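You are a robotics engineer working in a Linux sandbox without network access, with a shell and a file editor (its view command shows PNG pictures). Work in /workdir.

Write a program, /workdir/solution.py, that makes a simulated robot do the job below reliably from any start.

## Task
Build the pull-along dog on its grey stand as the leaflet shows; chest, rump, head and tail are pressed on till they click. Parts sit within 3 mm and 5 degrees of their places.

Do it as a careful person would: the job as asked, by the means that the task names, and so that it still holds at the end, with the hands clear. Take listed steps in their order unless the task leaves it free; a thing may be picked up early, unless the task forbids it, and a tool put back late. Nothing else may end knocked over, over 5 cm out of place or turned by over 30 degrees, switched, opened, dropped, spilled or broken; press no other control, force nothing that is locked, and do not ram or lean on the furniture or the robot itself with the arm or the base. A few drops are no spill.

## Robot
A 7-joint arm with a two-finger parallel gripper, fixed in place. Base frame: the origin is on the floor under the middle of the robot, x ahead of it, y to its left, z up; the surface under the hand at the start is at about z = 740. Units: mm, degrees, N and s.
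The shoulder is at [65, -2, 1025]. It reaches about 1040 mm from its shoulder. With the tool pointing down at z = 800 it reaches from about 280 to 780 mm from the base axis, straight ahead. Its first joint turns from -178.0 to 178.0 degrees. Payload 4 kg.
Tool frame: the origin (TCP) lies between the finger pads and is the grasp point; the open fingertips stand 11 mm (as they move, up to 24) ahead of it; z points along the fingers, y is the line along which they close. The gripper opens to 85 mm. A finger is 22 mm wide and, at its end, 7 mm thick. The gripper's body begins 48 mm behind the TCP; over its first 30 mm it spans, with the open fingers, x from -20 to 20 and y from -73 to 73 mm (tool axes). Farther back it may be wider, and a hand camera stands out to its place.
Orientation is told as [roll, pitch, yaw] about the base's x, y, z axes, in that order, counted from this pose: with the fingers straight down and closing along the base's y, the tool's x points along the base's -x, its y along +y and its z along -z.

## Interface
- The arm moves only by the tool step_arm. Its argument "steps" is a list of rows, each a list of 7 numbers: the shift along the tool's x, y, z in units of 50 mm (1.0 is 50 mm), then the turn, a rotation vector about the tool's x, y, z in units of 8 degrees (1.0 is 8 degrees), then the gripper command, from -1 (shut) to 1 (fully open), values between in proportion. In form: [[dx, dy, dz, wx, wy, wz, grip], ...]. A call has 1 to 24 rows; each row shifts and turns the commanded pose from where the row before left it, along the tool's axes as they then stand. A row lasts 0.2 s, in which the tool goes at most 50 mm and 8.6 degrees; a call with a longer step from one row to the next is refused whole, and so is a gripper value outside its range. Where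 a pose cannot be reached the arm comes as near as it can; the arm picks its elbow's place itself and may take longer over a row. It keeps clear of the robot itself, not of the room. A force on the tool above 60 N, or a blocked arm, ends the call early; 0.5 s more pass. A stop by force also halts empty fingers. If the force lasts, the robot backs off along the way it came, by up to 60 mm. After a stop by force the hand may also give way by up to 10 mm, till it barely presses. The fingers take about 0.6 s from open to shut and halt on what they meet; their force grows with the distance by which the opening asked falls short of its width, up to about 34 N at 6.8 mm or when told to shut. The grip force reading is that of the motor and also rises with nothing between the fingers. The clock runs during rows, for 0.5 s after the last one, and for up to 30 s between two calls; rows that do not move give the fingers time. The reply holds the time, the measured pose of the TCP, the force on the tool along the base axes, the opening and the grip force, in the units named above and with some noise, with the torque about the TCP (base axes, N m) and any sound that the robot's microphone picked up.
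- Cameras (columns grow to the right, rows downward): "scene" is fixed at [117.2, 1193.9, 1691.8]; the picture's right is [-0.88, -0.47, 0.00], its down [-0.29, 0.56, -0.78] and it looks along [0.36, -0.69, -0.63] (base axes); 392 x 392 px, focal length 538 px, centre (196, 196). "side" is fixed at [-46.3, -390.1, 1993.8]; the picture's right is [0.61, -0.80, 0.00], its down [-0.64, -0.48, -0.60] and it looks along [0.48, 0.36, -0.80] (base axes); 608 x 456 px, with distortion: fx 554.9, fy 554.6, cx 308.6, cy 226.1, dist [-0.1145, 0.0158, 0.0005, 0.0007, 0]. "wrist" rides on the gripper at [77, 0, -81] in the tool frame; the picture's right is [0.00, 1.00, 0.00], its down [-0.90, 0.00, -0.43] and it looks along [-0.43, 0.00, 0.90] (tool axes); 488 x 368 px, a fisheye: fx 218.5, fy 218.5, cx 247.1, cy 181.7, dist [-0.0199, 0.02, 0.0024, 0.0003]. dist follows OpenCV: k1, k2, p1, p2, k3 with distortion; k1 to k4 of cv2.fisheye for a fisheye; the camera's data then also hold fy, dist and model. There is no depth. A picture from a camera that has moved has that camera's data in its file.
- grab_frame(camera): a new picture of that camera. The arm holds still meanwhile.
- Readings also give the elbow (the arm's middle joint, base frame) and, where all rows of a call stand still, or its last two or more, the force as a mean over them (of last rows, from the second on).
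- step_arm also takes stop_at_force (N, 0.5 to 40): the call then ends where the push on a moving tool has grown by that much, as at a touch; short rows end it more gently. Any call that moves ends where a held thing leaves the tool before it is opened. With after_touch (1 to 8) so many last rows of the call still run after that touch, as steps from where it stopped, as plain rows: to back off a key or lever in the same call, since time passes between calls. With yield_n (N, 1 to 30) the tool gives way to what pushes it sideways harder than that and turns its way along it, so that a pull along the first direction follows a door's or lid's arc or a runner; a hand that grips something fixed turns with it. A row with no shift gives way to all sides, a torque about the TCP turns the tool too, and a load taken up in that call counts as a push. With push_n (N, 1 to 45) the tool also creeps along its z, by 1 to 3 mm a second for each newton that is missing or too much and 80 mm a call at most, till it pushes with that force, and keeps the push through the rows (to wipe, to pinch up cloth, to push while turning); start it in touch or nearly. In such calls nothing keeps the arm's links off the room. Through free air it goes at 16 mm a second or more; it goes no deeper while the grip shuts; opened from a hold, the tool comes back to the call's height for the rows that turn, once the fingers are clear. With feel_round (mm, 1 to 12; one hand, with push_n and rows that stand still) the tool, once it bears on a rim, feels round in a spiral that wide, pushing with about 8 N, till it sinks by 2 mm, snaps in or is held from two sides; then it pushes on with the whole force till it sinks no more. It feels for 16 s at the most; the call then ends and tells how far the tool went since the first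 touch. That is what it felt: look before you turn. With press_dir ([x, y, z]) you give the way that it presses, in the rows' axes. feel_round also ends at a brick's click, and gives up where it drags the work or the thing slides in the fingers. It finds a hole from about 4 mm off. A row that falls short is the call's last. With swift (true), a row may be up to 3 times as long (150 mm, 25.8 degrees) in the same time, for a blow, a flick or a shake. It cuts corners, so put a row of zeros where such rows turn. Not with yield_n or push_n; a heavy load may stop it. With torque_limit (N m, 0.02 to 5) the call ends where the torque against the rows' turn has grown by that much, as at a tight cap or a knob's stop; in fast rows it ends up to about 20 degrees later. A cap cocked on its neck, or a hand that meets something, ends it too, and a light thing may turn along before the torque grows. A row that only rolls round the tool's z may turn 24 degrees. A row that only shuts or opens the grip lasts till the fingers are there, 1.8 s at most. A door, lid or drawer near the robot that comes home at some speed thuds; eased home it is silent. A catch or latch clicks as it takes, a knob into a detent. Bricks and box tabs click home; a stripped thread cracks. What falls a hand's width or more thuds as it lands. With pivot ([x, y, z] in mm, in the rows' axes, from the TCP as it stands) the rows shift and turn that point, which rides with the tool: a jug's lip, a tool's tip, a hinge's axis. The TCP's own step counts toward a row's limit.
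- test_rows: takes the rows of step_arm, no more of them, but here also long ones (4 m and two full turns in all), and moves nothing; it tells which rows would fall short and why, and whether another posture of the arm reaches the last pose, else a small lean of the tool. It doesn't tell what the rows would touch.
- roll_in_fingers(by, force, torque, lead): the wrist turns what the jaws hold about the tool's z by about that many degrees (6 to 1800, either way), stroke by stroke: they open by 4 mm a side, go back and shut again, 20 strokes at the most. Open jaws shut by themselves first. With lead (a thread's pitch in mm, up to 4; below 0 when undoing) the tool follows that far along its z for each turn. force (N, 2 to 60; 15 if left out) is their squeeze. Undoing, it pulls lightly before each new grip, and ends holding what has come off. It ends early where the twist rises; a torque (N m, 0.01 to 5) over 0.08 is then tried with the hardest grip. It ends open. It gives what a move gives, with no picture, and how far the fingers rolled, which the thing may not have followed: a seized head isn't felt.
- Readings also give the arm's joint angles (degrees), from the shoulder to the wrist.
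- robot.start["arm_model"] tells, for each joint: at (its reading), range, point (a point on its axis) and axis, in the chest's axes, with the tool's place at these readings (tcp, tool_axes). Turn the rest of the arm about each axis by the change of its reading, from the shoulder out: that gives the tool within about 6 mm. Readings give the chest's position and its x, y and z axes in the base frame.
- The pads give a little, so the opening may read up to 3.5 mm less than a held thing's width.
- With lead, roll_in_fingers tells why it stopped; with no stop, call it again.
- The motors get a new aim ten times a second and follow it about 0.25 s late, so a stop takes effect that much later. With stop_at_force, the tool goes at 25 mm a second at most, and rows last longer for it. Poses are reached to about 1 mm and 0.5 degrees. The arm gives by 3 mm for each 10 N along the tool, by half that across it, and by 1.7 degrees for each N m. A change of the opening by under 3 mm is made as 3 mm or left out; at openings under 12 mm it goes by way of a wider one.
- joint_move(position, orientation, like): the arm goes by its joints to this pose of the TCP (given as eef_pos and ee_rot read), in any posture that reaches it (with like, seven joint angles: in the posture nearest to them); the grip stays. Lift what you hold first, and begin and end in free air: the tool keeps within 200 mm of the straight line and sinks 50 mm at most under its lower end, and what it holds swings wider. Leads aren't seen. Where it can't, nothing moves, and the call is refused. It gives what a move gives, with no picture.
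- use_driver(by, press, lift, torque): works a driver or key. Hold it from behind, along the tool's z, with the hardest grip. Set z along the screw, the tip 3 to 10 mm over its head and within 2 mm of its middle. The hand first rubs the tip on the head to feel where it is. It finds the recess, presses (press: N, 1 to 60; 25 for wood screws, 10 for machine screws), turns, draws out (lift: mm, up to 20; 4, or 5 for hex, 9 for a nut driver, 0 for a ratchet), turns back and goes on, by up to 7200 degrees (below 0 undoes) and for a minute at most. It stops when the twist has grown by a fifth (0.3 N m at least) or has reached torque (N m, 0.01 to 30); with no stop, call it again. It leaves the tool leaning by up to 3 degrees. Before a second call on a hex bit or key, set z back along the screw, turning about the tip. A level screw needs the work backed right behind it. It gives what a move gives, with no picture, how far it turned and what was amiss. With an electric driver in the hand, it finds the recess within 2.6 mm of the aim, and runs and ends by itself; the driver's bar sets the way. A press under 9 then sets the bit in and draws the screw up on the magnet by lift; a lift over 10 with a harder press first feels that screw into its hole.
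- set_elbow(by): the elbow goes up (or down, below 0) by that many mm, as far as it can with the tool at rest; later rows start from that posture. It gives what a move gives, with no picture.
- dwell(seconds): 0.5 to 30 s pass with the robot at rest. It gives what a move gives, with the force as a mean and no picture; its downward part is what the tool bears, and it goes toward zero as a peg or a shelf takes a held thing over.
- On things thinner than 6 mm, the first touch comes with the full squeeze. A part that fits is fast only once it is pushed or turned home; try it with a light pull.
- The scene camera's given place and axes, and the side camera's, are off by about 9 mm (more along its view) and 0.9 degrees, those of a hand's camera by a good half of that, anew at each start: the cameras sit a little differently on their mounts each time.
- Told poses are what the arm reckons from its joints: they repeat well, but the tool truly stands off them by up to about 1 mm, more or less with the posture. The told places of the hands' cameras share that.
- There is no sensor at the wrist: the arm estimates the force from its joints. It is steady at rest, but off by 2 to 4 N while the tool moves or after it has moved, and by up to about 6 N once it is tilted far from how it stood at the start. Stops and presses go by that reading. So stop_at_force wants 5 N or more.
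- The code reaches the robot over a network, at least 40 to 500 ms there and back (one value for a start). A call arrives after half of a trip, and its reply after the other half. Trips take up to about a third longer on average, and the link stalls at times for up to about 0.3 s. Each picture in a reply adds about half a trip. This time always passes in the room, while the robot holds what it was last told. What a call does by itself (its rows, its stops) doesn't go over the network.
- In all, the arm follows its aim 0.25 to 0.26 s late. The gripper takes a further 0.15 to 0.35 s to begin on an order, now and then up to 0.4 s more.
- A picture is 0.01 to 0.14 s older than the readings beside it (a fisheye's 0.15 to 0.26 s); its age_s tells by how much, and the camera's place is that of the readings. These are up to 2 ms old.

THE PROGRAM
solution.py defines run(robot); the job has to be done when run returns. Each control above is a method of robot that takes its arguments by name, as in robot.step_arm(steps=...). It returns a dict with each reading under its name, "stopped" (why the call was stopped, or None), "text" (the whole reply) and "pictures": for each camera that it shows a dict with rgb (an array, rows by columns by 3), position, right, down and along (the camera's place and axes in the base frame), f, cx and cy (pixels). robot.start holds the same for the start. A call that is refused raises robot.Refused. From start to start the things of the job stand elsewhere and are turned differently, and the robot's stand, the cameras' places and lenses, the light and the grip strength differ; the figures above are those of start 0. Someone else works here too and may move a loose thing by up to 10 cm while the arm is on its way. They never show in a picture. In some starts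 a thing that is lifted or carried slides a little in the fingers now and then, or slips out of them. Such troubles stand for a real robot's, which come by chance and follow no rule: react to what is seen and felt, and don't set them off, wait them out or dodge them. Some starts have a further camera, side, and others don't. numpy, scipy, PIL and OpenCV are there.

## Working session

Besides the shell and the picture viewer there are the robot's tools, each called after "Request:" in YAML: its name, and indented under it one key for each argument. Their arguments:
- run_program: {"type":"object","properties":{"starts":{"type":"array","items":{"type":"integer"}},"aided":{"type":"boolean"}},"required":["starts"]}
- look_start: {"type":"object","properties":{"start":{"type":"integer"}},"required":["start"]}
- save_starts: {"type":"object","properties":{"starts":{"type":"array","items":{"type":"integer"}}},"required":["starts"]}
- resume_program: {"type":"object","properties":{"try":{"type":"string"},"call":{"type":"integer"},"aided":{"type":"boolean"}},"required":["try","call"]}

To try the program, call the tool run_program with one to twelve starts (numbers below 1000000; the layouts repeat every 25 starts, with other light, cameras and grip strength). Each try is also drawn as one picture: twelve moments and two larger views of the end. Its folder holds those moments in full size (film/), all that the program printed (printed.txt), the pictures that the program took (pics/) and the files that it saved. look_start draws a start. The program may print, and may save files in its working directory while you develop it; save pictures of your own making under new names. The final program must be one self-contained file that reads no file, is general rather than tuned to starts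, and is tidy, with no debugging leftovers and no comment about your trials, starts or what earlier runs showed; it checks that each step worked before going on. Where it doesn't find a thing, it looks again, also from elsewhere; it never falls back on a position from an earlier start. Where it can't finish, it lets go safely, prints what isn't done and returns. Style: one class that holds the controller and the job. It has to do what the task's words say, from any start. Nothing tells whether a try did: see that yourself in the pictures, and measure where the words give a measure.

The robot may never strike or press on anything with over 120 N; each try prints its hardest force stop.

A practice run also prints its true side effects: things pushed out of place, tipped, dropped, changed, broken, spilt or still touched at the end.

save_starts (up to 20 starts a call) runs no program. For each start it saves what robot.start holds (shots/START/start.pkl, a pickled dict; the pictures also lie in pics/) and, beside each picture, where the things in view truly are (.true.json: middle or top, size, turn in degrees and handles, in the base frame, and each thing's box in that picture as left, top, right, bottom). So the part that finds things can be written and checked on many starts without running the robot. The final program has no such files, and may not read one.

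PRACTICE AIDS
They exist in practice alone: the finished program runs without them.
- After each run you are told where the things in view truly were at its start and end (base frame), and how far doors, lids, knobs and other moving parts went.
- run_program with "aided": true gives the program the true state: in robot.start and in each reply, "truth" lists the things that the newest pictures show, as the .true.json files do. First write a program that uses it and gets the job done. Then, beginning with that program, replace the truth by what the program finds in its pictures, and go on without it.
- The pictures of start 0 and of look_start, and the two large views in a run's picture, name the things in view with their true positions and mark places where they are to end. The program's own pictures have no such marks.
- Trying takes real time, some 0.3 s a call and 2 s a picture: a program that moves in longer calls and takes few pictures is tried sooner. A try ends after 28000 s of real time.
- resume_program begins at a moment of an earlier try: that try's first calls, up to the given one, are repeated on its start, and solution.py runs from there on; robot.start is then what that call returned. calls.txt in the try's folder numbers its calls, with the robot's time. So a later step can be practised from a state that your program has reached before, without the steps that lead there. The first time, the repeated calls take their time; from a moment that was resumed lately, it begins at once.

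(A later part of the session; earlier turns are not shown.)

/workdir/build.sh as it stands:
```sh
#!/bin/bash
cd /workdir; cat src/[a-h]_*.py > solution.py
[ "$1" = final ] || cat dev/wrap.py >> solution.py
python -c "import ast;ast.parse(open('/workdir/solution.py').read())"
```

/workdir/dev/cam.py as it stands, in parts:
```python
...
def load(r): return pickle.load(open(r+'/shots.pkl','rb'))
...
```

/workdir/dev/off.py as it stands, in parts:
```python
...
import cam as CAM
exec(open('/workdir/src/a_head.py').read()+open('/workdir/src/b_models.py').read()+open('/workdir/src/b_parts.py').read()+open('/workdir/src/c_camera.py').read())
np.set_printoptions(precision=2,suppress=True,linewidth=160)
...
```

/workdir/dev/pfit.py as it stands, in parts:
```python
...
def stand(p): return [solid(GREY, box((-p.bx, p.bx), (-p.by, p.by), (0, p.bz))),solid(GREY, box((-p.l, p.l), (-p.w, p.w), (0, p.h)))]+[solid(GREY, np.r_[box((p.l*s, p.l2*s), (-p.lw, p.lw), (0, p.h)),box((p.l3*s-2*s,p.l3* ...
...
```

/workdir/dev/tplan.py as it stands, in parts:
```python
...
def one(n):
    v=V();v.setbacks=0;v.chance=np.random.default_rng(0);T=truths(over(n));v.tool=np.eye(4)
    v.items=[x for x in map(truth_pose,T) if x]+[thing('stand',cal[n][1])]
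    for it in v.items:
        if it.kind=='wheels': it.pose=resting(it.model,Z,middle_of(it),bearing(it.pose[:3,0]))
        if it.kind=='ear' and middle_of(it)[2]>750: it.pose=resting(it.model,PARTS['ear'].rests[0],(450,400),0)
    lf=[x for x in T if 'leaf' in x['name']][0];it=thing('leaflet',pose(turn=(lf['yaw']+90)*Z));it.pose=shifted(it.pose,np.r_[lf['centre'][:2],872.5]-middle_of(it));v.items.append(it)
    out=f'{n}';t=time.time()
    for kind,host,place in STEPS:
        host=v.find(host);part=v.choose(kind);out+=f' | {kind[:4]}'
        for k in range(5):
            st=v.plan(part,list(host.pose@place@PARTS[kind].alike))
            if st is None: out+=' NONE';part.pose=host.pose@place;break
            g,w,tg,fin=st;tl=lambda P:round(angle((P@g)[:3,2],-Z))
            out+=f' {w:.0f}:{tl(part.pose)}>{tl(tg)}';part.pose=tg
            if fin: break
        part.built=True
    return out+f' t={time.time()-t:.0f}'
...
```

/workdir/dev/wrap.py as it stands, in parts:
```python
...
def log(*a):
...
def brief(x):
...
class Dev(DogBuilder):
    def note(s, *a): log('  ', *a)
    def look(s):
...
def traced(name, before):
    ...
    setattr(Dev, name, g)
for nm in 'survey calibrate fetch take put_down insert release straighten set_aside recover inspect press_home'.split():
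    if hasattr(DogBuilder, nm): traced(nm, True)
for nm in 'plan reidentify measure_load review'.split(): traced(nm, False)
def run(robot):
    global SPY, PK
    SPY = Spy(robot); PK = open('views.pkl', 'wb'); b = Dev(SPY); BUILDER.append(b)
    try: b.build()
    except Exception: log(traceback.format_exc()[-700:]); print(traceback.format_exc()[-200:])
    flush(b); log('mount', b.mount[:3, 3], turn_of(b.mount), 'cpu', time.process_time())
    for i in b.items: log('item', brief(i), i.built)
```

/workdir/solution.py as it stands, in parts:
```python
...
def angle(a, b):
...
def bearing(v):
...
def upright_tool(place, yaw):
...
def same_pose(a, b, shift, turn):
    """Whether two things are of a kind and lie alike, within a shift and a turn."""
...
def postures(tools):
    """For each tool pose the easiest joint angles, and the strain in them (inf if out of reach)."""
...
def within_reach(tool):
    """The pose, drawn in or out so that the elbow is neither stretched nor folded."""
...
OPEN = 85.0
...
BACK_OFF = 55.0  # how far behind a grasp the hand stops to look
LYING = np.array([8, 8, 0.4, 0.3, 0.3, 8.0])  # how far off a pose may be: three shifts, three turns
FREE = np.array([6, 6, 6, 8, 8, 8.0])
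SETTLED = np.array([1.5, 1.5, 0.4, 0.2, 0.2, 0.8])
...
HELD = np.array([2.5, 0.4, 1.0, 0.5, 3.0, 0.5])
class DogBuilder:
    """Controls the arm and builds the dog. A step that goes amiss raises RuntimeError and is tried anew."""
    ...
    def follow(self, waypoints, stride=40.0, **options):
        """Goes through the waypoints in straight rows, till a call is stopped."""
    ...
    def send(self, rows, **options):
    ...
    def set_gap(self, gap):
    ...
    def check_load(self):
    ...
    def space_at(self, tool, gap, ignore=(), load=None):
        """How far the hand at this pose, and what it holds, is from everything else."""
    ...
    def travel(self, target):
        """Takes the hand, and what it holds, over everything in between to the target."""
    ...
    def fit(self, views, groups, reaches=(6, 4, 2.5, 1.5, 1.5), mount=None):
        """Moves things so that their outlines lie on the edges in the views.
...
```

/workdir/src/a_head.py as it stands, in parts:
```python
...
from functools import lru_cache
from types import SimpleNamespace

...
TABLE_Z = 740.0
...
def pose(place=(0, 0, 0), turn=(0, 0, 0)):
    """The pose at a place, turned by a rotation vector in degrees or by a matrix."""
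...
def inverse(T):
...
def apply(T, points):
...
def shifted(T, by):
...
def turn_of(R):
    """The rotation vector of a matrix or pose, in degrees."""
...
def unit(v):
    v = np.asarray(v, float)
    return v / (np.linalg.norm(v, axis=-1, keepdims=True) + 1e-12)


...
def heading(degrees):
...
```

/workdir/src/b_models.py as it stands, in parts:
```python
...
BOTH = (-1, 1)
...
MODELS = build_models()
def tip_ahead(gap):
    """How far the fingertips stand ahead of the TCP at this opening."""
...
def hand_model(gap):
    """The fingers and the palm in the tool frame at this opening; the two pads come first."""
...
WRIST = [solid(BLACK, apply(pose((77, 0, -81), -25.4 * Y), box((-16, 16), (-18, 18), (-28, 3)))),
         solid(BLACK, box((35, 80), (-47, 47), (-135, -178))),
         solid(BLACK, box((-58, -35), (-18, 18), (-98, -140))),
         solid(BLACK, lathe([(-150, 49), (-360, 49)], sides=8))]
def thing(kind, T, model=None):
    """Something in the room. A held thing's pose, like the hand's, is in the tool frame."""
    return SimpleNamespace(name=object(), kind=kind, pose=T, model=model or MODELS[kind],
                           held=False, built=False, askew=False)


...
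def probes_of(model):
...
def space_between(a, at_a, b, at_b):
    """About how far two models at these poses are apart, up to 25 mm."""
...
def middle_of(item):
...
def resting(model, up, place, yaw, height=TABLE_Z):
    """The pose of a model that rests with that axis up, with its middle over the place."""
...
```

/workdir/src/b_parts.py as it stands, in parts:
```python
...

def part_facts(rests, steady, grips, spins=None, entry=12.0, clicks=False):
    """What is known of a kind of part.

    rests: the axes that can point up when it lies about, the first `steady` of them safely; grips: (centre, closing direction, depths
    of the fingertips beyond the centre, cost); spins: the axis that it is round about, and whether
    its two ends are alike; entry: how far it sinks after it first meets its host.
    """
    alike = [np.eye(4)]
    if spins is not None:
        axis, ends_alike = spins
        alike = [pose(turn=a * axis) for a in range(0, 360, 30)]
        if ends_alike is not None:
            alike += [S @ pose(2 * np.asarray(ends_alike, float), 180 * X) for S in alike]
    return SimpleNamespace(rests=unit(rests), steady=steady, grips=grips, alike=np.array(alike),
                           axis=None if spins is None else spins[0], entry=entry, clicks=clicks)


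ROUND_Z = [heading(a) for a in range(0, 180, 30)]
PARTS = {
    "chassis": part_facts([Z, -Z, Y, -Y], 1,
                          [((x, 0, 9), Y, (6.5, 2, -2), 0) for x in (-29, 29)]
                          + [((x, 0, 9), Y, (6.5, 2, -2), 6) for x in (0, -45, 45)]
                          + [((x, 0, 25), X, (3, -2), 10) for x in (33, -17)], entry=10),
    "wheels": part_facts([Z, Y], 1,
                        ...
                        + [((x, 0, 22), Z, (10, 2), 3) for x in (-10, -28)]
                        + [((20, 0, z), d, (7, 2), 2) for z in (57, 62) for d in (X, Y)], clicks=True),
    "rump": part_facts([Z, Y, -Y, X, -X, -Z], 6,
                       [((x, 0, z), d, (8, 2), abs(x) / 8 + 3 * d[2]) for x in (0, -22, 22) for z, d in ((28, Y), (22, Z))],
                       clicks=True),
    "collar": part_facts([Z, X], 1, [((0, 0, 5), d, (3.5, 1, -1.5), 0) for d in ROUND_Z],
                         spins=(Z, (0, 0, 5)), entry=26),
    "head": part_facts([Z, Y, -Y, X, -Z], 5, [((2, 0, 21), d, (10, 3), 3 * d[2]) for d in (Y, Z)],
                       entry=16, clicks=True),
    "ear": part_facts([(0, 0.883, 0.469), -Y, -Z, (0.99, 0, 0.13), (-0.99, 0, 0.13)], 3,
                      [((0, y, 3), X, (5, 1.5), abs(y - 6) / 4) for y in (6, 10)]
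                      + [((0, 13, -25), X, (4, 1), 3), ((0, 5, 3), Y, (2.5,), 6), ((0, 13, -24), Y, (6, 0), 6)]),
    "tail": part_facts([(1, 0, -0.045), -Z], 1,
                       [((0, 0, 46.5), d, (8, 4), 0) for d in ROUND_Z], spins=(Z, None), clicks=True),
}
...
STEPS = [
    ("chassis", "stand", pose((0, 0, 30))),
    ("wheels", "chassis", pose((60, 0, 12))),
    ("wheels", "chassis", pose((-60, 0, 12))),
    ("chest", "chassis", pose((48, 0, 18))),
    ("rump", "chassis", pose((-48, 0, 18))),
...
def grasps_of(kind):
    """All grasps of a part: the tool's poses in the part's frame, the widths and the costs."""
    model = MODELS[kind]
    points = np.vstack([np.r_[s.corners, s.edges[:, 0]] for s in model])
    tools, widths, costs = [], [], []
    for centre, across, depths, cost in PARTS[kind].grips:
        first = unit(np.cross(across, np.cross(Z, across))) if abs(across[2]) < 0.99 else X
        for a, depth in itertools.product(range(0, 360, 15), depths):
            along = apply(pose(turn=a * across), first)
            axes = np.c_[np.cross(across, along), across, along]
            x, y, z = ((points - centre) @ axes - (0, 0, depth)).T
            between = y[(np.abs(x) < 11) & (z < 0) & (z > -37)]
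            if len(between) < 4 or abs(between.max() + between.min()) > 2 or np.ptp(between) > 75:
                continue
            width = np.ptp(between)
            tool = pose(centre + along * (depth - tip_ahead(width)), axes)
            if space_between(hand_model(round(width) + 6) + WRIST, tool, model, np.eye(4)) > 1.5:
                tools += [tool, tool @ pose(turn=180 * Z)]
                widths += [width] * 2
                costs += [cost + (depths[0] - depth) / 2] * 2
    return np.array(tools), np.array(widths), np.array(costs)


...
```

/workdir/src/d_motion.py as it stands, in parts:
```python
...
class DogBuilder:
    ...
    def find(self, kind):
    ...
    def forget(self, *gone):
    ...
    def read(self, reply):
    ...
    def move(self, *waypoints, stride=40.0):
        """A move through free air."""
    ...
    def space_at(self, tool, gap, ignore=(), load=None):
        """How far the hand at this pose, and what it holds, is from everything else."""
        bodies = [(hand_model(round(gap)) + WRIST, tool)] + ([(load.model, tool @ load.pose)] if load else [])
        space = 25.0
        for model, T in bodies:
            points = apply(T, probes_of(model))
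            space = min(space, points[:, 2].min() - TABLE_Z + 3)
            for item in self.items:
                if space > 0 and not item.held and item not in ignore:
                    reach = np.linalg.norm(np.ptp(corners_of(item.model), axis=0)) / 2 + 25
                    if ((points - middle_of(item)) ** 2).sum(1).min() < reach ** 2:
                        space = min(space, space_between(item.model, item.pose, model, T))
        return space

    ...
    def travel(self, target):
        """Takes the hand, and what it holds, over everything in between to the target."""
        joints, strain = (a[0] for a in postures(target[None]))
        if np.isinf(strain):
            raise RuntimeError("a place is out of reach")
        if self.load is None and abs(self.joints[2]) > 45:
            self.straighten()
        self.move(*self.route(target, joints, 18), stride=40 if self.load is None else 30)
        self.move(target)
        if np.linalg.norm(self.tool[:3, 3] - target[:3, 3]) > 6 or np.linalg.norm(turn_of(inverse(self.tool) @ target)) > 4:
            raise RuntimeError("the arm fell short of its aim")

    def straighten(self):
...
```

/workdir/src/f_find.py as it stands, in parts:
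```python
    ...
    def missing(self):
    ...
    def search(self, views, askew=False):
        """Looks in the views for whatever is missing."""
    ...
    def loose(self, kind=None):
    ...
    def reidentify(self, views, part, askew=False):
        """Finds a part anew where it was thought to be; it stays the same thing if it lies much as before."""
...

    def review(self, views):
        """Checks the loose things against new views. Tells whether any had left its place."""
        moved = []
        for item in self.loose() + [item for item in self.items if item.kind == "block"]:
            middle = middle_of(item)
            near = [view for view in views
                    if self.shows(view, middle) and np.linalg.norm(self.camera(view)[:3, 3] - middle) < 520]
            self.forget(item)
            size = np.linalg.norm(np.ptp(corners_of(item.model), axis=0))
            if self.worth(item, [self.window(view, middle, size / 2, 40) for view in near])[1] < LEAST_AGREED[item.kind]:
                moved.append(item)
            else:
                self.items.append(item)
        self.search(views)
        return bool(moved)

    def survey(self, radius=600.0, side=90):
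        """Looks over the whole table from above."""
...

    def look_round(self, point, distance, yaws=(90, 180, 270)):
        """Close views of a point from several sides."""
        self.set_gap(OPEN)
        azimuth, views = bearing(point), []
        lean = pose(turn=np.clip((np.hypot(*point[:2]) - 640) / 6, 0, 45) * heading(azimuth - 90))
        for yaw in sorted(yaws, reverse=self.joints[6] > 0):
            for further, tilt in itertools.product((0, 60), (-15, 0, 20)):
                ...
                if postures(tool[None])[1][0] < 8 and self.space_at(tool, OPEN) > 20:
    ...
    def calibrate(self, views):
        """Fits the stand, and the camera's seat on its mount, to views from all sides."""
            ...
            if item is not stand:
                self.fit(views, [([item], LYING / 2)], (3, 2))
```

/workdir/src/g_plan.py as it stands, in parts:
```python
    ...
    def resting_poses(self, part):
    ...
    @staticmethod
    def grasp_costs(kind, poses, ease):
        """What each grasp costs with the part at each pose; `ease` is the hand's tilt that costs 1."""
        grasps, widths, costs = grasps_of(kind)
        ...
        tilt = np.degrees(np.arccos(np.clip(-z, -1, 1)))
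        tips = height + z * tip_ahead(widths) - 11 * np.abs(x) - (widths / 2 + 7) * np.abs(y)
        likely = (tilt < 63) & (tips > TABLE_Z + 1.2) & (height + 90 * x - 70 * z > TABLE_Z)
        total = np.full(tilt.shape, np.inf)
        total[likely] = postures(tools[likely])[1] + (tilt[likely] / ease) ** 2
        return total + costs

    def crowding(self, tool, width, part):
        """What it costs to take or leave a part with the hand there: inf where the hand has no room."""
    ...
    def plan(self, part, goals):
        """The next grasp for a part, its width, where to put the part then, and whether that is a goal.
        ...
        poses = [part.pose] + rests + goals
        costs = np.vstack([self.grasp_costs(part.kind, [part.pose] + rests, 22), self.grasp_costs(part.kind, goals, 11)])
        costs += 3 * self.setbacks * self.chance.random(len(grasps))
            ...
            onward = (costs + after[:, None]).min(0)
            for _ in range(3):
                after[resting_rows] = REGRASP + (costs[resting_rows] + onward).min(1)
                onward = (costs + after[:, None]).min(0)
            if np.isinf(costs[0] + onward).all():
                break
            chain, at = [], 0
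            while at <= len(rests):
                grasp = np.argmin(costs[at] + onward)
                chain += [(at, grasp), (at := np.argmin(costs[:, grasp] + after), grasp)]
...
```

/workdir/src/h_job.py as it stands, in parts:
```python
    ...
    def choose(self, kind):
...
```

View /workdir/dev/m.png

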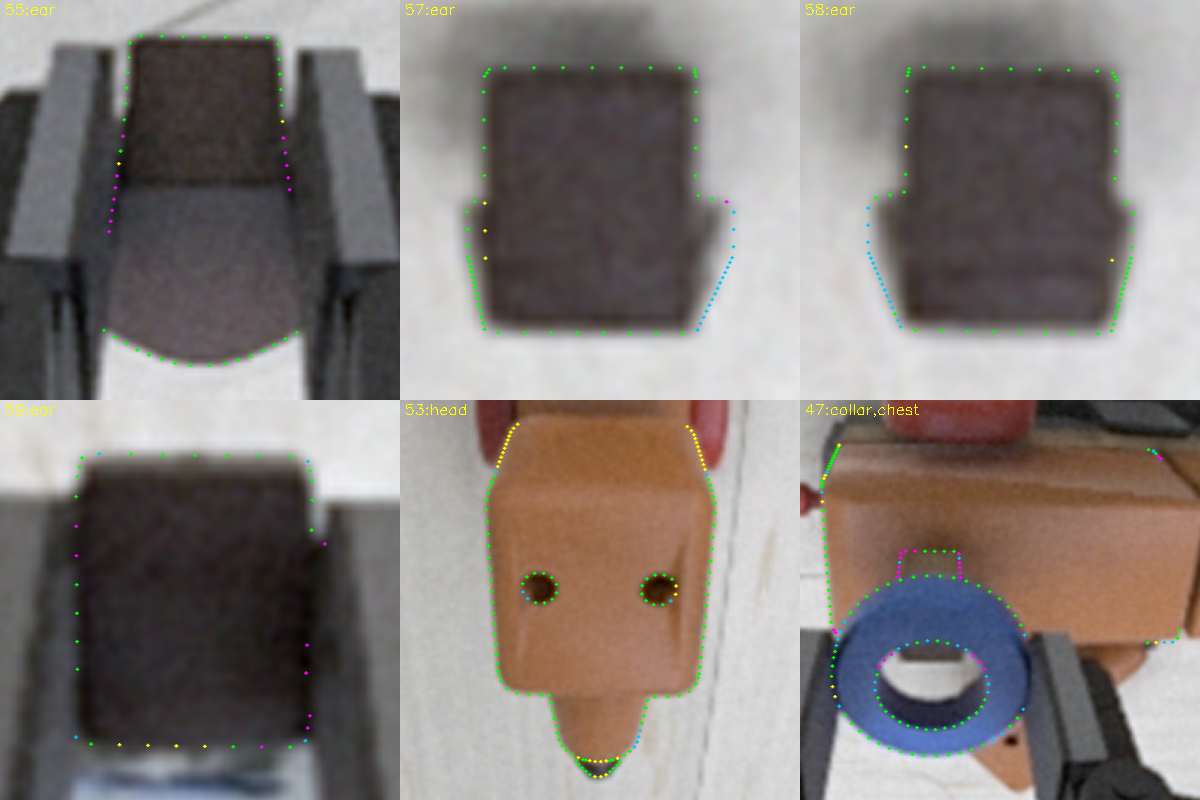

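```bash
cd /workdir
python - <<'E'
def sub(f,a,b,n=1):
    s=open(f).read(); assert a in s,(f,a); open(f,'w').write(s.replace(a,b) if n==0 else s.replace(a,b,n))
f='src/b_parts.py'
sub(f,'''def part_facts(rests, steady, grips, spins=None, entry=12.0, clicks=False):
    """What is known of a kind of part.

    rests: the axes that can point up when it lies about, the first `steady` of them safely; grips: (centre, closing direction, depths
    of the fingertips beyond the centre, cost); spins: the axis that it is round about, and whether
    its two ends are alike; entry: how far it sinks after it first meets its host.
    """''','''def part_facts(rests, steady, grips, spins=None, entry=12.0, press_at=None):
    """What is known of a kind of part.

    rests: the axes that can point up when it lies about, the first `steady` of them safely.
    grips: (centre, closing direction, depths of the fingertips beyond the centre, cost).
    spins: the axis that it is round about, and its middle if the two ends are alike.
    entry: how far it sinks after it first meets its host.
    press_at: for a part that clicks, where a fingertip can press it home.
    """''')
sub(f,'''alike=np.array(alike),
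                           axis=None if spins is None else spins[0], entry=entry, clicks=clicks)''','''alike=np.array(alike),
                           entry=entry, press_at=press_at)''')
sub(f,'for d in (X, Y)], clicks=True)','for d in (X, Y)], press_at=(-10, 0, 44))')
sub(f,'''
                       clicks=True),''','''
                       press_at=(2, 0, 44)),''')
sub(f,'''    "head": part_facts([Z, Y, -Y, X, -Z], 5, [((2, 0, 21), d, (10, 3), 3 * d[2]) for d in (Y, Z)],
                       entry=16, clicks=True),''','''    "head": part_facts([Z, Y, -Y, X, -Z], 5,
                       [((0, 0, z), d, (10, 3), 3 * d[2]) for z, d in ((21, Y), (28, Y), (21, Z))]
                       + [((0, 0, 34), heading(40 * s), (5, 2), 12) for s in BOTH], entry=16, press_at=(3, 0, 42)),''')
sub(f,'''                      [((0, y, 3), X, (5, 1.5), abs(y - 6) / 4) for y in (6, 10)]
                      + [((0, 13, -25), X, (4, 1), 3), ((0, 5, 3), Y, (2.5,), 6), ((0, 13, -24), Y, (6, 0), 6)]),''',
'''                      [((0, 2, 4), X, (3, 1.5), 0), ((0, 8, 3), X, (5, 1.5), 4), ((0, 13, -25), X, (4, 1), 4),
                       ((0, 5, 3), Y, (2.5,), 7), ((0, 13, -24), Y, (6, 0), 7)]),''')
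sub(f,'spins=(Z, None), clicks=True)','spins=(Z, None), press_at=(0, 0, 54))')
sub(f,'''        for a, depth in itertools.product(range(0, 360, 15), depths):
            along = apply(pose(turn=a * across), first)
            axes = np.c_[np.cross(across, along), across, along]
            x, y, z = ((points - centre) @ axes - (0, 0, depth)).T
''','''        for a, depth, aside in itertools.product(range(0, 360, 15), depths, (0, -6.5, 6.5) if kind == "collar" else (0,)):
            along = apply(pose(turn=a * across), first)
            axes = np.c_[np.cross(across, along), across, along]
            x, y, z = ((points - centre) @ axes - (aside, 0, depth)).T
''')
sub(f,'''            tool = pose(centre + along * (depth - tip_ahead(width)), axes)''','''            tool = pose(centre, axes) @ pose((aside, 0, depth - tip_ahead(width)))''')
sub(f,'costs += [cost + (depths[0] - depth) / 2] * 2','costs += [cost + (depths[0] - depth + abs(aside)) / 2] * 2')
sub(f,'[((0, 0, 5), d, (3.5, 1, -1.5), 0) for d in ROUND_Z]','[((0, 0, 5), d, (3.5, 1), 0) for d in ROUND_Z]')
f='src/d_motion.py'
sub(f,'''        bodies = [(hand_model(round(gap)) + WRIST, tool)] + ([(load.model, tool @ load.pose)] if load else [])
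        space = 25.0
        for model, T in bodies:
            points = apply(T, probes_of(model))
            space = min(space, points[:, 2].min() - TABLE_Z + 3)
''','''        hand = hand_model(round(gap))
        bodies = [(hand[:4], tool, 4), (hand[4:] + WRIST, tool, -3)] + ([(load.model, tool @ load.pose, 4)] if load else [])
        space = 25.0
        for model, T, leeway in bodies:
            points = apply(T, probes_of(model))
            space = min(space, points[:, 2].min() - TABLE_Z + leeway)
''')
sub(f,'''        self.move(target)
        if np.linalg.norm(self.tool[:3, 3] - target[:3, 3]) > 6 or np.linalg.norm(turn_of(inverse(self.tool) @ target)) > 4:
            raise RuntimeError("the arm fell short of its aim")
''','''        for _ in range(3):
            self.move(target)
            off = inverse(self.tool) @ target
            if np.linalg.norm(off[:3, 3]) < 4 and np.linalg.norm(turn_of(off)) < 2.5:
                return
            self.note("off", off[:3, 3], turn_of(off), self.joints)
        raise RuntimeError("the arm fell short of its aim")
''')
f='src/g_plan.py'
sub(f,'- 11 * np.abs(x) -','- 9 * np.abs(x) -')
sub(f,'''    def grasp_costs(kind, poses, ease):
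        """What each grasp costs with the part at each pose; `ease` is the hand's tilt that costs 1."""''','''    def grasp_costs(kind, poses, care):
        """What each grasp costs with the part at each pose; `care` weighs a poor grip and a tilted hand."""''')
sub(f,'''(tilt[likely] / ease) ** 2
        return total + costs''','''care * (tilt[likely] / 22) ** 2
        return total + care * costs''')
sub(f,'[part.pose] + rests, 22), self.grasp_costs(part.kind, goals, 11)])','[part.pose] + rests, 1), self.grasp_costs(part.kind, goals, 4)])')
sub('dev/tplan.py',"            if st is None: out+=' NONE';part.pose=host.pose@place;break","""            if st is None:
                b=v.blocker(part,list(host.pose@place@PARTS[kind].alike));s2=b and v.plan(b,v.resting_poses(b))
                if s2: out+=f' (aside {b.kind})';b.pose=s2[2];continue
                out+=f' NONE{b and b.kind}';part.pose=host.pose@place;break""")
sub('dev/tplan.py',"        for k in range(5):","""        for b in v.in_the_way(kind,host.pose@place):
            s2=v.plan(b,v.resting_poses(b));out+=f' (clear {b.kind} {bool(s2)})'
            if s2: b.pose=s2[2]
        for k in range(6):""")
s=open('src/g_plan.py').read()
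s+='''
    def in_the_way(self, kind, goal):
        """The loose parts that lie where a part is to go."""
        return [item for item in self.loose()
                if min(space_between(MODELS[kind], shifted(goal, up * Z), item.model, item.pose) for up in (0, 15)) < 6]

    def blocker(self, part, goals):
        """The loose part that most likely keeps the hand from a part or from its goal."""
        def apart(item):
            return min(cKDTree(apply(T, probes_of(part.model))).query(apply(item.pose, probes_of(item.model)))[0].min()
                       for T in (part.pose, goals[0]))

        near = sorted([item for item in self.loose() if item is not part and apart(item) < 90], key=apart)
        for item in near:
            self.forget(item)
            step = self.plan(part, goals)
            self.items.append(item)
            if step is not None and self.plan(item, self.resting_poses(item)) is not None:
                return item
        return next((item for item in near if self.plan(item, self.resting_poses(item)) is not None), None)

'''
open('src/g_plan.py','w').write(s)
E
timeout 560 python dev/tplan.py 100 104 107 109 112 114 106 118
```

```text
100 | chas 40:0>0 | whee (clear chest True) 70:0>0 | whee 70:30>0 | ches 14:45>45 40:0>0 | rump 40:0>0 | coll 38:60>60 38:0>0 | head 40:15>15 | ear 20:2>2 19:47>15 | ear 20:2>2 19:62>0 | tail 18:0>0 t=10
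104 | chas 40:15>15 | whee 70:0>0 | whee 70:0>0 | ches 14:45>45 40:0>0 | rump 40:0>0 | coll 38:0>0 | head 57:30>30 40:0>0 | ear 20:2>2 19:47>15 | ear 20:13>13 19:62>0 | tail 18:0>0 t=8
107 | chas 40:0>0 | whee 70:0>0 | whee 70:0>0 | ches 14:0>0 14:45>45 40:0>0 | rump 40:0>0 | coll 38:0>0 | head 57:45>45 40:0>0 | ear 20:2>2 19:47>15 | ear 20:2>2 19:62>0 | tail 18:15>15 t=4
109 | chas (clear wheels True) 40:0>0 | whee 70:30>0 | whee 70:0>0 | ches 14:0>0 14:45>45 40:0>0 | rump 40:0>0 | coll 38:0>0 | head 40:0>0 | ear 20:13>13 19:47>15 | ear 20:11>13 19:62>0 | tail 18:0>0 t=5
112 | chas 40:0>0 | whee 70:0>0 | whee 70:30>0 | ches 14:45>45 40:0>0 | rump 40:0>0 | coll 38:15>15 | head 40:0>0 | ear 21:28>28 19:47>15 | ear 20:13>13 19:62>0 | tail 18:0>0 t=3
114 | chas 40:0>0 | whee 70:0>0 | whee 70:0>0 | ches NONENone | rump 40:0>0 | coll 38:15>15 | head 40:0>0 | ear NONENone | ear 21:28>28 19:47>15 | tail 18:0>0 t=6
106 | chas (clear wheels True) 40:0>0 | whee 70:0>0 | whee 70:0>0 | ches 14:0>0 14:45>45 40:0>0 | rump 40:0>0 | coll 38:30>30 38:0>0 | head 40:30>30 | ear NONENone | ear 20:13>13 19:47>15 | tail 18:0>0 t=7
118 | chas 40:0>0 | whee (clear chest True) 70:0>0 | whee 70:0>0 | ches 14:45>45 40:0>0 | rump 40:0>0 | coll 38:45>45 38:0>0 | head 40:0>0 | ear 20:4>2 19:47>15 | ear 19:47>15 | tail 18:0>0 t=5
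```

```bash
cd /workdir; cat > /tmp/d1.py <<'E'
src=open('/workdir/dev/tplan.py').read().split("    out=f'{n}'")[0]+"    return v\n"
exec(src)
for n in (106,114):
    v=one(n)
    for kind,host,place in STEPS[:7]:
        host=v.find(host);p=v.choose(kind);p.pose=host.pose@place;p.built=True
    part=v.choose('ear');print(n,middle_of(part),part.pose[:3,:3], v.find('stand').pose[:3,3])
    G,W,C=grasps_of('ear');print(len(G))
    for name,P,care in (('start',part.pose,1),('goalL',v.find('head').pose@STEPS[7][2],4),('goalR',v.find('head').pose@STEPS[8][2],4)):
        c=v.grasp_costs('ear',[P],care)[0];out=[]
        for g in np.argsort(c)[:40]:
            if np.isfinite(c[g]):
                k=v.crowding(P@G[g],W[g],part)
                if np.isfinite(k): out.append(f'{apply(G[g],(0,0,tip_ahead(W[g]))).round(0)} z{(G[g][:3,2]*10).round().astype(int)} x{(G[g][:3,0]*10).round().astype(int)} {c[g]:.0f}+{k:.0f}')
        print(name,np.isfinite(c).sum(),len(out),*out[:7],sep='\n   ')
E
python /tmp/d1.py
```

```text
106 [ 764. -354.  746.] [[-0.84 -0.26  0.48]
 [ 0.54 -0.39  0.74]
 [ 0.    0.88  0.47]] [600.07  -5.05 740.  ]
372
start
   0
   0
goalL
   82
   5
   [0. 2. 3.] z[  0   0 -10] x[  0 -10   0] 3+4
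   [0. 2. 3.] z[  0  -3 -10] x[  0 -10   3] 5+5
   [0. 2. 3.] z[  0  -3 -10] x[ 0 10 -3] 7+6
   [0. 2. 3.] z[  0   0 -10] x[ 0 10  0] 7+6
   [0. 8. 2.] z[  0   0 -10] x[  0 -10   0] 23+5
goalR
   82
   5
   [0. 2. 3.] z[  0   0 -10] x[ 0 10  0] 3+4
   [0. 2. 3.] z[  0  -3 -10] x[ 0 10 -3] 5+6
   [0. 2. 3.] z[  0   0 -10] x[  0 -10   0] 7+6
   [0. 2. 3.] z[  0  -3 -10] x[  0 -10   3] 11+10
   [0. 8. 2.] z[  0   0 -10] x[ 0 10  0] 23+5
114 [553.   8. 747.] [[ 0.9   0.12 -0.42]
 [-0.44  0.25 -0.86]
 [ 0.    0.96  0.28]] [600.07  45.01 740.  ]
372
start
   88
   0
goalL
   82
   5
   [0. 2. 3.] z[  0   0 -10] x[  0 -10   0] 3+4
   [0. 2. 3.] z[  0  -3 -10] x[  0 -10   3] 5+5
   [0. 2. 3.] z[  0  -3 -10] x[ 0 10 -3] 6+6
   [0. 2. 3.] z[  0   0 -10] x[ 0 10  0] 6+6
   [0. 8. 2.] z[  0   0 -10] x[  0 -10   0] 23+5
goalR
   90
   5
   [0. 2. 3.] z[  0   0 -10] x[ 0 10  0] 3+4
   [0. 2. 3.] z[  0  -3 -10] x[ 0 10 -3] 5+6
   [0. 2. 3.] z[  0   0 -10] x[  0 -10   0] 7+6
   [0. 2. 3.] z[  0  -3 -10] x[  0 -10   3] 11+9
   [0. 8. 2.] z[  0   0 -10] x[ 0 10  0] 23+5
```

```bash
cd /workdir; python - <<'E'
def sub(f,a,b,n=1):
    s=open(f).read(); assert a in s,(f,a); open(f,'w').write(s.replace(a,b) if n==0 else s.replace(a,b,n))
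f='src/b_parts.py'
sub(f,'ROUND_Z = [','''def askance(centre, across, up, depth):
    """Grips that are turned against a part's faces, for where the arm cannot reach it squarely."""
    return [(centre, apply(pose(turn=a * unit(up)), across), (depth,), 14) for a in (-30, 30)]


EAR_UP = (0, 0.883, 0.469)
ROUND_Z = [''')
sub(f,'for d in (X, Y)], press_at=(-10, 0, 44))','''for d in (X, Y)]
                        + askance((-10, 0, 22), Z, Y, 8) + askance((-10, 0, 28), Y, Z, 8), press_at=(-10, 0, 44))''')
sub(f,'''for z, d in ((28, Y), (22, Z))],
                       press_at=(2, 0, 44)),''','''for z, d in ((28, Y), (22, Z))]
                       + askance((4, 0, 22), Z, Y, 8) + askance((4, 0, 28), Y, Z, 8), press_at=(2, 0, 44)),''')
sub(f,'[(0, 0.883, 0.469), -Y, -Z','[EAR_UP, -Y, -Z')
sub(f,'((0, 13, -24), Y, (6, 0), 7)]),','((0, 13, -24), Y, (6, 0), 7)] + askance((0, 11, -10), X, EAR_UP, 4)),')
s=open('src/g_plan.py').read()
a=s.index('    def in_the_way');b=s.index('    def blocker')
s=s[:a]+'''    def goal_of(self, number):
        """Where the part of a step belongs, on the dog as far as it is built."""
        _, host, place = STEPS[number]
        built = next((item for item in self.items if item.kind == host and item.built), None)
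        return (built.pose if built else self.goal_of([kind for kind, _, _ in STEPS].index(host))) @ place

    def in_the_way(self, number):
        """A loose part that lies where this or a later step goes, or that such a step would shut in."""
        kinds, known = [kind for kind, _, _ in STEPS], self.items
        for item in self.loose():
            toward = (middle_of(item) - self.goal_of(0)[:3, 3]) * (1, 1, 0)
            if np.linalg.norm(toward) > 220:
                continue
            own = max(n for n, kind in enumerate(kinds) if kind == item.kind)
            ghosts = [thing(kinds[n], self.goal_of(n)) for n in range(number, own)]
            if any(space_between(g.model, g.pose, item.model, item.pose) < 6 for g in ghosts):
                return item
            self.items = [other for other in known if other is item or other not in self.loose()]
            self.items += [thing(g.kind, shifted(g.pose, 6 * unit(toward))) for g in ghosts]
            shut_in = ghosts and self.plan(item, self.resting_poses(item)) is None
            self.items = known
            if shut_in:
                return item
        return None

'''+s[b:]
open('src/g_plan.py','w').write(s)
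sub('src/a_head.py','from types import SimpleNamespace','from types import SimpleNamespace')
sub('dev/tplan.py',"""        for b in v.in_the_way(kind,host.pose@place):
            s2=v.plan(b,v.resting_poses(b));out+=f' (clear {b.kind} {bool(s2)})'
            if s2: b.pose=s2[2]
""","""        for _ in range(4):
            b=v.in_the_way(num)
            if b is None: break
            s2=v.plan(b,v.resting_poses(b));out+=f' (clear {b.kind} {bool(s2)})'
            if s2: b.pose=s2[2]
            else: break
""")
sub('dev/tplan.py',"for kind,host,place in STEPS:","v.find('stand').built=True\n    for num,(kind,host,place) in enumerate(STEPS):")
E
timeout 570 python dev/tplan.py
```

```text
100 | chas (clear chest True) 40:0>0 | whee 70:0>0 | whee 70:30>0 | ches 14:30>60 40:0>0 | rump 40:0>0 | coll 38:60>60 38:0>0 | head 40:15>15 | ear 20:2>2 19:47>15 | ear 20:2>2 19:62>0 | tail 18:0>0 t=11
101 | chas 40:0>0 | whee 70:0>0 | whee 70:0>0 | ches 14:60>30 40:0>0 | rump 40:0>0 | coll 38:15>15 | head 40:0>0 | ear 19:47>15 | ear NONENone | tail 18:0>0 t=10
102 | chas 40:0>0 | whee 70:0>0 | whee (aside head) 70:30>0 | ches 14:45>45 40:0>0 | rump 40:0>0 | coll 38:0>0 | head 40:0>0 | ear 20:4>2 19:47>15 | ear 19:62>0 | tail 18:0>0 t=12
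103 | chas 40:0>0 | whee 70:0>0 | whee 70:0>0 | ches 14:30>60 40:0>0 | rump 40:0>0 | coll 38:0>0 | head 40:15>15 | ear 19:47>15 | ear 20:2>2 19:62>0 | tail 18:0>0 t=7
104 | chas 40:15>15 | whee 70:0>0 | whee 70:0>0 | ches 14:45>45 40:0>0 | rump 40:0>0 | coll 38:0>0 | head 57:30>30 40:0>0 | ear 20:2>2 19:47>15 | ear 20:13>13 19:62>0 | tail 18:0>0 t=10
105 | chas (clear ear True) 40:0>0 | whee 70:0>0 | whee 70:0>0 | ches 44:0>0 14:45>45 40:0>0 | rump 40:0>0 | coll 38:0>0 | head 40:0>0 | ear 19:47>15 | ear 19:62>0 | tail 18:0>0 t=6
106 | chas (clear wheels True) 40:0>0 | whee 70:0>0 | whee 70:0>0 | ches 14:0>0 14:45>45 40:0>0 | rump 40:0>0 | coll 38:30>30 38:0>0 | head 40:30>30 | ear 34:43>43 19:47>15 | ear 20:13>13 19:47>15 | tail 18:0>0 t=9
107 | chas 40:0>0 | whee 70:0>0 | whee 70:0>0 | ches 14:0>0 14:45>45 40:0>0 | rump 40:0>0 | coll 38:0>0 | head 57:45>45 40:0>0 | ear 20:2>2 19:47>15 | ear 20:2>2 19:62>0 | tail 18:15>15 t=7
108 | chas 40:0>0 | whee 70:0>0 | whee 70:0>0 | ches 14:0>0 14:45>45 40:0>0 | rump 40:0>0 | coll 38:0>0 | head 40:0>0 | ear 19:47>15 | ear 19:62>0 | tail 18:0>0 t=6
109 | chas (clear wheels True) 40:0>0 | whee 70:30>0 | whee 70:0>0 | ches 14:0>0 14:45>45 40:0>0 | rump 40:0>0 | coll 38:0>0 | head 40:0>0 | ear 20:13>13 19:47>15 | ear 20:11>13 19:62>0 | tail 18:0>0 t=7
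110 | chas (clear rump True) 40:0>0 | whee 70:0>0 | whee 70:45>15 | ches 14:30>60 40:0>0 | rump 40:0>0 | coll 38:0>0 | head 40:15>15 | ear 19:47>15 | ear 19:62>0 | tail 18:30>30 t=5
111 | chas 40:0>0 | whee 70:0>0 | whee 70:30>0 | ches 14:30>60 40:0>0 | rump 40:0>0 | coll 38:0>0 | head 40:0>0 | ear 20:13>13 19:47>15 | ear 20:2>2 19:62>0 | tail 18:15>15 t=9
112 | chas 40:0>0 | whee 70:0>0 | whee 70:30>0 | ches 14:45>45 40:0>0 | rump 40:0>0 | coll 38:15>15 | head 40:0>0 | ear 21:28>28 19:47>15 | ear 20:13>13 19:62>0 | tail 18:0>0 t=6
113 | chas 40:0>0 | whee 70:0>0 | whee 70:0>0 | ches 14:0>0 14:45>45 40:0>0 | rump 40:0>0 | coll 38:0>0 | head 40:0>0 | ear 20:2>2 19:47>15 | ear 19:62>0 | tail 18:15>15 t=7
114 | chas (clear ear True) 40:0>0 | whee 70:0>0 | whee 70:0>0 | ches NONENone | rump 40:0>0 | coll 38:15>15 | head 40:0>0 | ear 19:47>15 | ear 21:28>28 19:47>15 | tail 18:0>0 t=6
115 | chas (clear wheels True) 40:0>0 | whee 70:0>0 | whee 70:0>0 | ches 14:0>0 14:45>45 40:0>0 | rump 40:15>15 | coll 38:0>0 | head 40:0>0 | ear 20:13>13 19:47>15 | ear 19:62>0 | tail 18:30>30 t=5
116 | chas 40:0>0 | whee 70:0>0 | whee 70:30>0 | ches 14:30>60 40:0>0 | rump 40:0>0 | coll 38:0>0 | head 40:0>0 | ear 19:49>15 | ear 19:62>0 | tail 18:15>15 t=12
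117 | chas 40:0>0 | whee 70:0>0 | whee 70:0>0 | ches 14:45>45 40:0>0 | rump 40:0>0 | coll 38:0>0 | head 40:0>0 | ear 19:47>15 | ear 20:2>2 19:47>15 | tail 18:15>15 t=6
118 | chas (clear chest True) 40:0>0 | whee 70:0>0 | whee 70:0>0 | ches 14:30>60 40:0>0 | rump 40:0>0 | coll 38:45>45 38:0>0 | head 40:0>0 | ear 20:4>2 19:47>15 | ear 19:47>15 | tail 18:0>0 t=8
119 | chas 40:0>0 | whee 70:0>0 | whee 70:0>0 | ches 14:45>45 40:0>0 | rump 40:0>0 | coll 38:0>0 | head 40:15>15 | ear 21:28>28 19:47>15 | ear 19:62>0 | tail 18:30>30 t=6
120 | chas 40:0>0 | whee 70:0>0 | whee 70:0>0 | ches 14:45>45 40:0>0 | rump 40:0>0 | coll 38:0>0 | head 40:0>0 | ear 19:49>15 | ear 21:28>28 19:62>0 | tail 18:0>0 t=12
121 | chas 40:0>0 | whee 70:0>0 | whee 70:30>0 | ches 14:45>45 40:0>0 | rump 40:0>0 | coll 38:30>30 38:0>0 | head 40:0>0 | ear 19:47>15 | ear 26:17>17 19:62>0 | tail 18:0>0 t=9
122 | chas 40:0>0 | whee 8:15>15 70:0>0 | whee 70:45>15 | ches 14:30>60 40:0>0 | rump 40:0>0 | coll 38:0>0 | head 40:0>0 | ear 20:11>13 19:47>15 | ear 19:62>0 | tail 18:15>15 t=9
123 | chas 40:0>0 | whee 70:0>0 | whee 70:0>0 | ches 14:30>60 40:0>0 | rump 40:0>0 | coll 38:0>0 | head 40:0>0 | ear 20:2>2 19:47>15 | ear 20:2>2 19:62>0 | tail 18:15>15 t=10
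```

```bash
cd /workdir; cat > src/h_job.py <<'E'
    # ------------------------------------------------------------ handling parts

    def take(self, part, grasp, width):
        """Grips a part, from just behind its grasp, and lifts it."""
        tool = part.pose @ grasp
        gaps = [min(width + extra, OPEN) for extra in (24, 16, 12)]
        self.set_gap(next((gap for gap in gaps if self.space_at(tool, gap, [part]) > 4), min(width + 8, OPEN)))
        self.move(tool @ pose(-38 * Z))
        self.follow([tool], 10, stop_at_force=10)
        if self.stopped:
            raise RuntimeError(f"the hand met something on its way to the {part.kind}")
        self.set_gap(0)
        if not width - 5 < self.gap < width + 3:
            raise RuntimeError(f"the {part.kind} is not rightly between the fingers")
        part.pose = inverse(self.tool) @ part.pose
        part.held, part.askew, part.width, part.views, self.load = True, False, self.gap, [], part
        self.move(within_reach(shifted(self.tool, 40 * Z)) if postures(shifted(self.tool, 40 * Z)[None])[1][0] > 9
                  else shifted(self.tool, 40 * Z), stride=15)
        self.measure_load()

    def release(self):
        """Opens the fingers a little and draws them back."""
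        if self.load is not None:
            self.load.pose, self.load.held = self.tool @ self.load.pose, False
        self.load = None
        self.set_gap(min(self.gap + 9, OPEN))
        self.move(self.tool @ pose(-BACK_OFF * Z), stride=20)
        self.set_gap(OPEN)

    def fit_dog(self, views):
        """Fits the chassis and what is clicked onto it, which has a little play on the stand."""
        rigid = [item for item in self.items if item.built and (item.kind == "chassis" or item.clicked)]
        rigid = rigid or [self.find("stand")]
        base, before = rigid[0], rigid[0].pose
        self.fit(views, [(rigid, SETTLED)])
        level = resting(base.model, Z, middle_of(base), bearing(base.pose[:3, 0]), before[2, 3])
        for item in rigid[1:] + [base]:
            item.pose = level @ inverse(base.pose) @ item.pose

    def measure_load(self, at_dog=False):
        """Measures how the part sits in the fingers, and where the dog is, in one picture."""
        part, view = self.load, self.look()
        self.check_load()
        if at_dog:
            self.fit_dog([view])
        before = part.pose
        edges = self.fit([view], [([part], HELD)])[0]
        self.note("held", (part.pose - before)[:3, 3], turn_of(part.pose @ inverse(before)), round(edges, 2))
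        return edges

    def put_down(self, target):
        part = self.load
        self.travel(shifted(target @ inverse(part.pose), 30 * Z))
        self.measure_load()
        aim = target @ inverse(part.pose)
        self.move(shifted(aim, 10 * Z))
        self.follow([shifted(aim, -0.5 * Z)], 5, stop_at_force=6)
        self.release()
        part.pose = target

    def choose(self, kind):
        """The loose part of a kind that lies nearest to the stand."""
        if not self.loose(kind):
            self.explore()
        if not self.loose(kind):
            raise RuntimeError(f"the {kind} was not found")
        return min(self.loose(kind), key=lambda item: np.linalg.norm(middle_of(item) - self.goal_of(0)[:3, 3]))

    def fetch(self, part, goals=None):
        """Takes a part in a grasp that suits one of the goals, or a free spot, and gives that pose.

        On the way the part is regrasped, and others are cleared away, as needed.
        """
        for _ in range(12):
            part = part if part in self.items else self.choose(part.kind)
            step = self.plan(part, goals or self.resting_poses(part))
            if step is None:
                other = goals and self.blocker(part, goals)
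                if not other:
                    self.inspect(part)
                    raise RuntimeError(f"there is no grasp for the {part.kind}")
                self.put_down(self.fetch(other))
                continue
            grasp, width, target, final = step
            self.set_gap(OPEN)
            self.travel(part.pose @ grasp @ pose(-BACK_OFF * Z))
            before, view = thing(part.kind, part.pose), self.look()
            found = self.reidentify([view] + part.views, part)
            if found is not None and found.edges < 0.55 and not part.views:
                part = self.inspect(found) or part
            elif not self.review([view], found) and found is part and same_pose(part, before, 6, 8):
                self.take(part, grasp, width)
                if final:
                    return target
                self.put_down(target)
            else:
                part = found or part
        raise RuntimeError(f"the {part.kind} could not be brought into a fitting grasp")

    def press(self, force, **options):
        self.send([np.zeros(6)] * 5, push_n=force, press_dir=(-self.tool[2, :3]).tolist(), **options)

    def insert(self, number, spin):
        """Lines the held part up over its place, feels for the opening and pushes the part in."""
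        part, facts = self.load, PARTS[self.load.kind]
        hover = (facts.entry + 6) * Z

        def aim():
            return self.goal_of(number) @ spin @ inverse(part.pose)

        def proud():
            self.note("proud", (self.tool @ part.pose - self.goal_of(number) @ spin)[:3, 3])
            return (self.tool @ part.pose - self.goal_of(number) @ spin)[2, 3]

        self.travel(shifted(aim(), hover + 12 * Z))
        self.clicked = False
        for _ in range(3):
            for _ in range(4):
                self.measure_load(at_dog=True)
                off = inverse(self.tool) @ shifted(aim(), hover)
                if np.linalg.norm(off[:3, 3]) < 1.5 and np.linalg.norm(turn_of(off)) < 1.5:
                    break
                self.move(shifted(aim(), hover))
            self.follow([shifted(aim(), -1.5 * Z)], 4, stop_at_force=7)
            if proud() > 3:
                self.press(10, feel_round=4)
            for force in (18, 30, 45) if facts.press_at else ():
                if not self.clicked and proud() < facts.entry - 3:
                    self.press(force)
            self.measure_load()
            if self.clicked or proud() < (facts.entry - 3 if facts.press_at else 3):
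                return self.release()
            self.move(shifted(self.tool, (facts.entry + 8 - proud()) * Z), stride=8)
        raise RuntimeError(f"the {part.kind} did not go in")

    def press_home(self, part):
        """Presses a part that is in its place, but has not clicked, with the shut fingertips."""
        tips = apply(part.pose, PARTS[part.kind].press_at)
        tools = [upright_tool(tips + tip_ahead(0) * Z, yaw) for yaw in range(0, 360, 30)]
        tool = min(tools, key=lambda T: postures(T[None])[1][0] - self.space_at(T, 0, [part]))
        self.set_gap(0)
        self.travel(shifted(tool, 25 * Z))
        self.follow([shifted(tool, -5 * Z)], 4, stop_at_force=8)
        for force in (30, 45):
            if not self.clicked:
                self.press(force)
        for depth in (15, 17.5):
            if not self.clicked:
                self.follow([shifted(self.tool, -depth * Z)], 2)
        self.move(shifted(tool, 50 * Z))
        self.set_gap(OPEN)

    def misfit(self, part, views):
        """How far a part is from where it is thought to be, in mm or degrees; inf if it is not seen there."""
        trial = thing(part.kind, part.pose)
        self.forget(part)
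        edges = self.fit(views, [([trial], FREE / 2)])[0]
        self.items.append(part)
        off = np.linalg.norm(middle_of(trial) - middle_of(part)), np.linalg.norm(turn_of(inverse(part.pose) @ trial.pose))
        self.note("seat", middle_of(trial) - middle_of(part), turn_of(trial.pose @ inverse(part.pose)), round(edges, 2))
        return max(off[0], off[1] * 3 / 5) if edges > 0.4 else np.inf

    # ------------------------------------------------------------ the job

    def get_bearings(self):
        """Finds the stand and the parts."""
        if self.find("stand") is None or not self.find("stand").built:
            views = self.survey()
            if self.find("stand") is None:
                raise RuntimeError("the stand was not found")
            self.search(self.calibrate(views), askew=True)
        if self.missing():
            self.explore()

    def mount_part(self, number):
        """Does one step of the leaflet."""
        kind = STEPS[number][0]
        for _ in range(6):
            other = self.in_the_way(number)
            if other is None:
                break
            self.put_down(self.fetch(other))
        goal = self.goal_of(number)
        spin = inverse(goal) @ self.fetch(self.choose(kind), list(goal @ PARTS[kind].alike))
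        part = self.load
        self.insert(number, spin)
        part.pose = self.goal_of(number) @ spin
        if not self.clicked and self.misfit(part, [self.look()]) > 5:
            if self.misfit(part, self.look_round(middle_of(part), 190)) > 4:
                self.inspect(part)
                raise RuntimeError(f"the {kind} does not sit right")
        if PARTS[kind].press_at and not self.clicked:
            self.press_home(part)
            if not self.clicked:
                print(f"The {kind} is on, but no click was heard.")
        part.built, part.clicked = True, self.clicked

    def recover(self):
        """After a setback: sets down what is still held, and gets the hand clear."""
        if self.load is not None and self.gap < 3:
            self.forget(self.load)
            self.load = None
        if self.load is None:
            return self.release()
        part = self.load
        self.move(shifted(self.tool, 40 * Z), stride=15)
        poses = self.resting_poses(part)
        tools = np.array([T @ inverse(part.pose) for T in poses])
        costs = postures(tools)[1] + (angle(tools[:, :3, 2], -Z) / 22) ** 2
        for i in np.argsort(costs)[:40]:
            if np.isfinite(costs[i] + self.crowding(tools[i], self.gap, part)):
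                return self.put_down(poses[i])
        raise RuntimeError(f"there is no place for the {part.kind}")

    def persist(self, name, action, *arguments):
        """Tries something till it works, a few times at most. Tells whether it did."""
        for self.setbacks in range(7):
            try:
                if self.setbacks:
                    self.recover()
                action(*arguments)
                return True
            except (RuntimeError, self.robot.Refused) as trouble:
                print(f"{name}: {trouble}")
        return False

    def build(self):
        done = 0
        if self.persist("Looking round", self.get_bearings):
            while done < len(STEPS) and self.persist(f"The {STEPS[done][0]}", self.mount_part, done):
                done += 1
        self.persist("Leaving", self.straighten)
        if done < len(STEPS):
            print("Not done:", ", ".join(kind for kind, _, _ in STEPS[done:]))
        else:
            print("The dog is built.")


def run(robot):
    DogBuilder(robot).build()
E
python - <<'E'
def sub(f,a,b,n=1):
    s=open(f).read(); assert a in s,(f,a); open(f,'w').write(s.replace(a,b) if n==0 else s.replace(a,b,n))
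sub('src/b_models.py','held=False, built=False, askew=False)','held=False, built=False, clicked=False, askew=False, views=[])')
f='src/f_find.py'
sub(f,'''    def review(self, views):
        """Checks the loose things against new views. Tells whether any had left its place."""
        moved = []
        for item in self.loose() + [item for item in self.items if item.kind == "block"]:
''','''    def inspect(self, part):
        """Looks at a part from all sides, allowing for any way that it may lie or lean."""
        views = self.look_round(middle_of(part), 170)
        found = self.reidentify(views, part, askew=True) if views else part
        if found is not None:
            found.views = views
        return found

    def review(self, views, known=None):
        """Checks the loose things against new views. Tells whether any had left its place."""
        moved = []
        for item in [item for item in self.loose() + [self.find("block")] if item not in (None, known)]:
''')
sub(f,'''    def look_round(self''','''    def explore(self):
        """Looks for what is missing from one side after another."""
        for radius, side in ((600, 90), (560, 270), (480, 180)):
            views, known = self.survey(radius, side), list(self.items)
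            self.search(views, askew=True)
            for item in self.loose():
                if item not in known:
                    self.inspect(item)
            if not set(self.missing()) & set(PARTS):
                break

    def look_round(self''')
sub(f,'''                self.fit(views, [([item], LYING / 2)], (3, 2))
''','''                self.fit(views, [([item], LYING / 2)], (3, 2))
        return views[-3:]
''')
sub('dev/wrap.py',"for nm in 'survey calibrate fetch take put_down insert release straighten set_aside recover inspect press_home'.split():","for nm in 'survey calibrate mount_part take put_down insert explore recover inspect press_home'.split():")
sub('dev/wrap.py',"for nm in 'plan reidentify measure_load review'.split(): traced(nm, False)","""for nm in 'reidentify'.split(): traced(nm, False)
def _plan(s, part, goals):
    r = DogBuilder.plan(s, part, goals)
    if len(goals) < 30 or r is None: log('  plan', brief(part), 'NONE' if r is None else f"w{r[1]:.0f} tip{apply(r[0], (0, 0, tip_ahead(r[1]))).round().astype(int)} tilt {angle((part.pose @ r[0])[:3, 2], -Z):.0f}>{angle((r[2] @ r[0])[:3, 2], -Z):.0f} final={r[3]}")
    return r
Dev.plan = _plan
def _review(s, views, known=None):
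    a = list(s.items); r = DogBuilder.review(s, views, known)
    if r or len(a) != len(s.items): log('  review gone', *[brief(i) for i in a if not any(i is j for j in s.items)], 'new', *[brief(i) for i in s.items if not any(i is j for j in a)][:3], 'missing', s.missing())
    return r
Dev.review = _review
_print = print
def print(*a, **k):
    _print(*a, **k)
    if 'file' not in k: log('PRINT', *a)""")
sub('dev/wrap.py',"""    if isinstance(x, np.ndarray) and x.shape == (4, 4): return f"T({x[:3,3]} z={np.round(x[:3,2]*100).astype(int)} x={np.round(x[:3,0]*100).astype(int)})\"""","""    if isinstance(x, np.ndarray) and x.shape == (4, 4): return f"T{x[:3,3].round().astype(int)}\"""")
sub('dev/wrap.py',"    for i in b.items: log('item', brief(i), i.built)","    log('items', *[brief(i).split(' e=')[0] for i in b.items])")
E
./build.sh; grep -n "def within_reach" solution.py
```

```text
417:def within_reach(tool):
```

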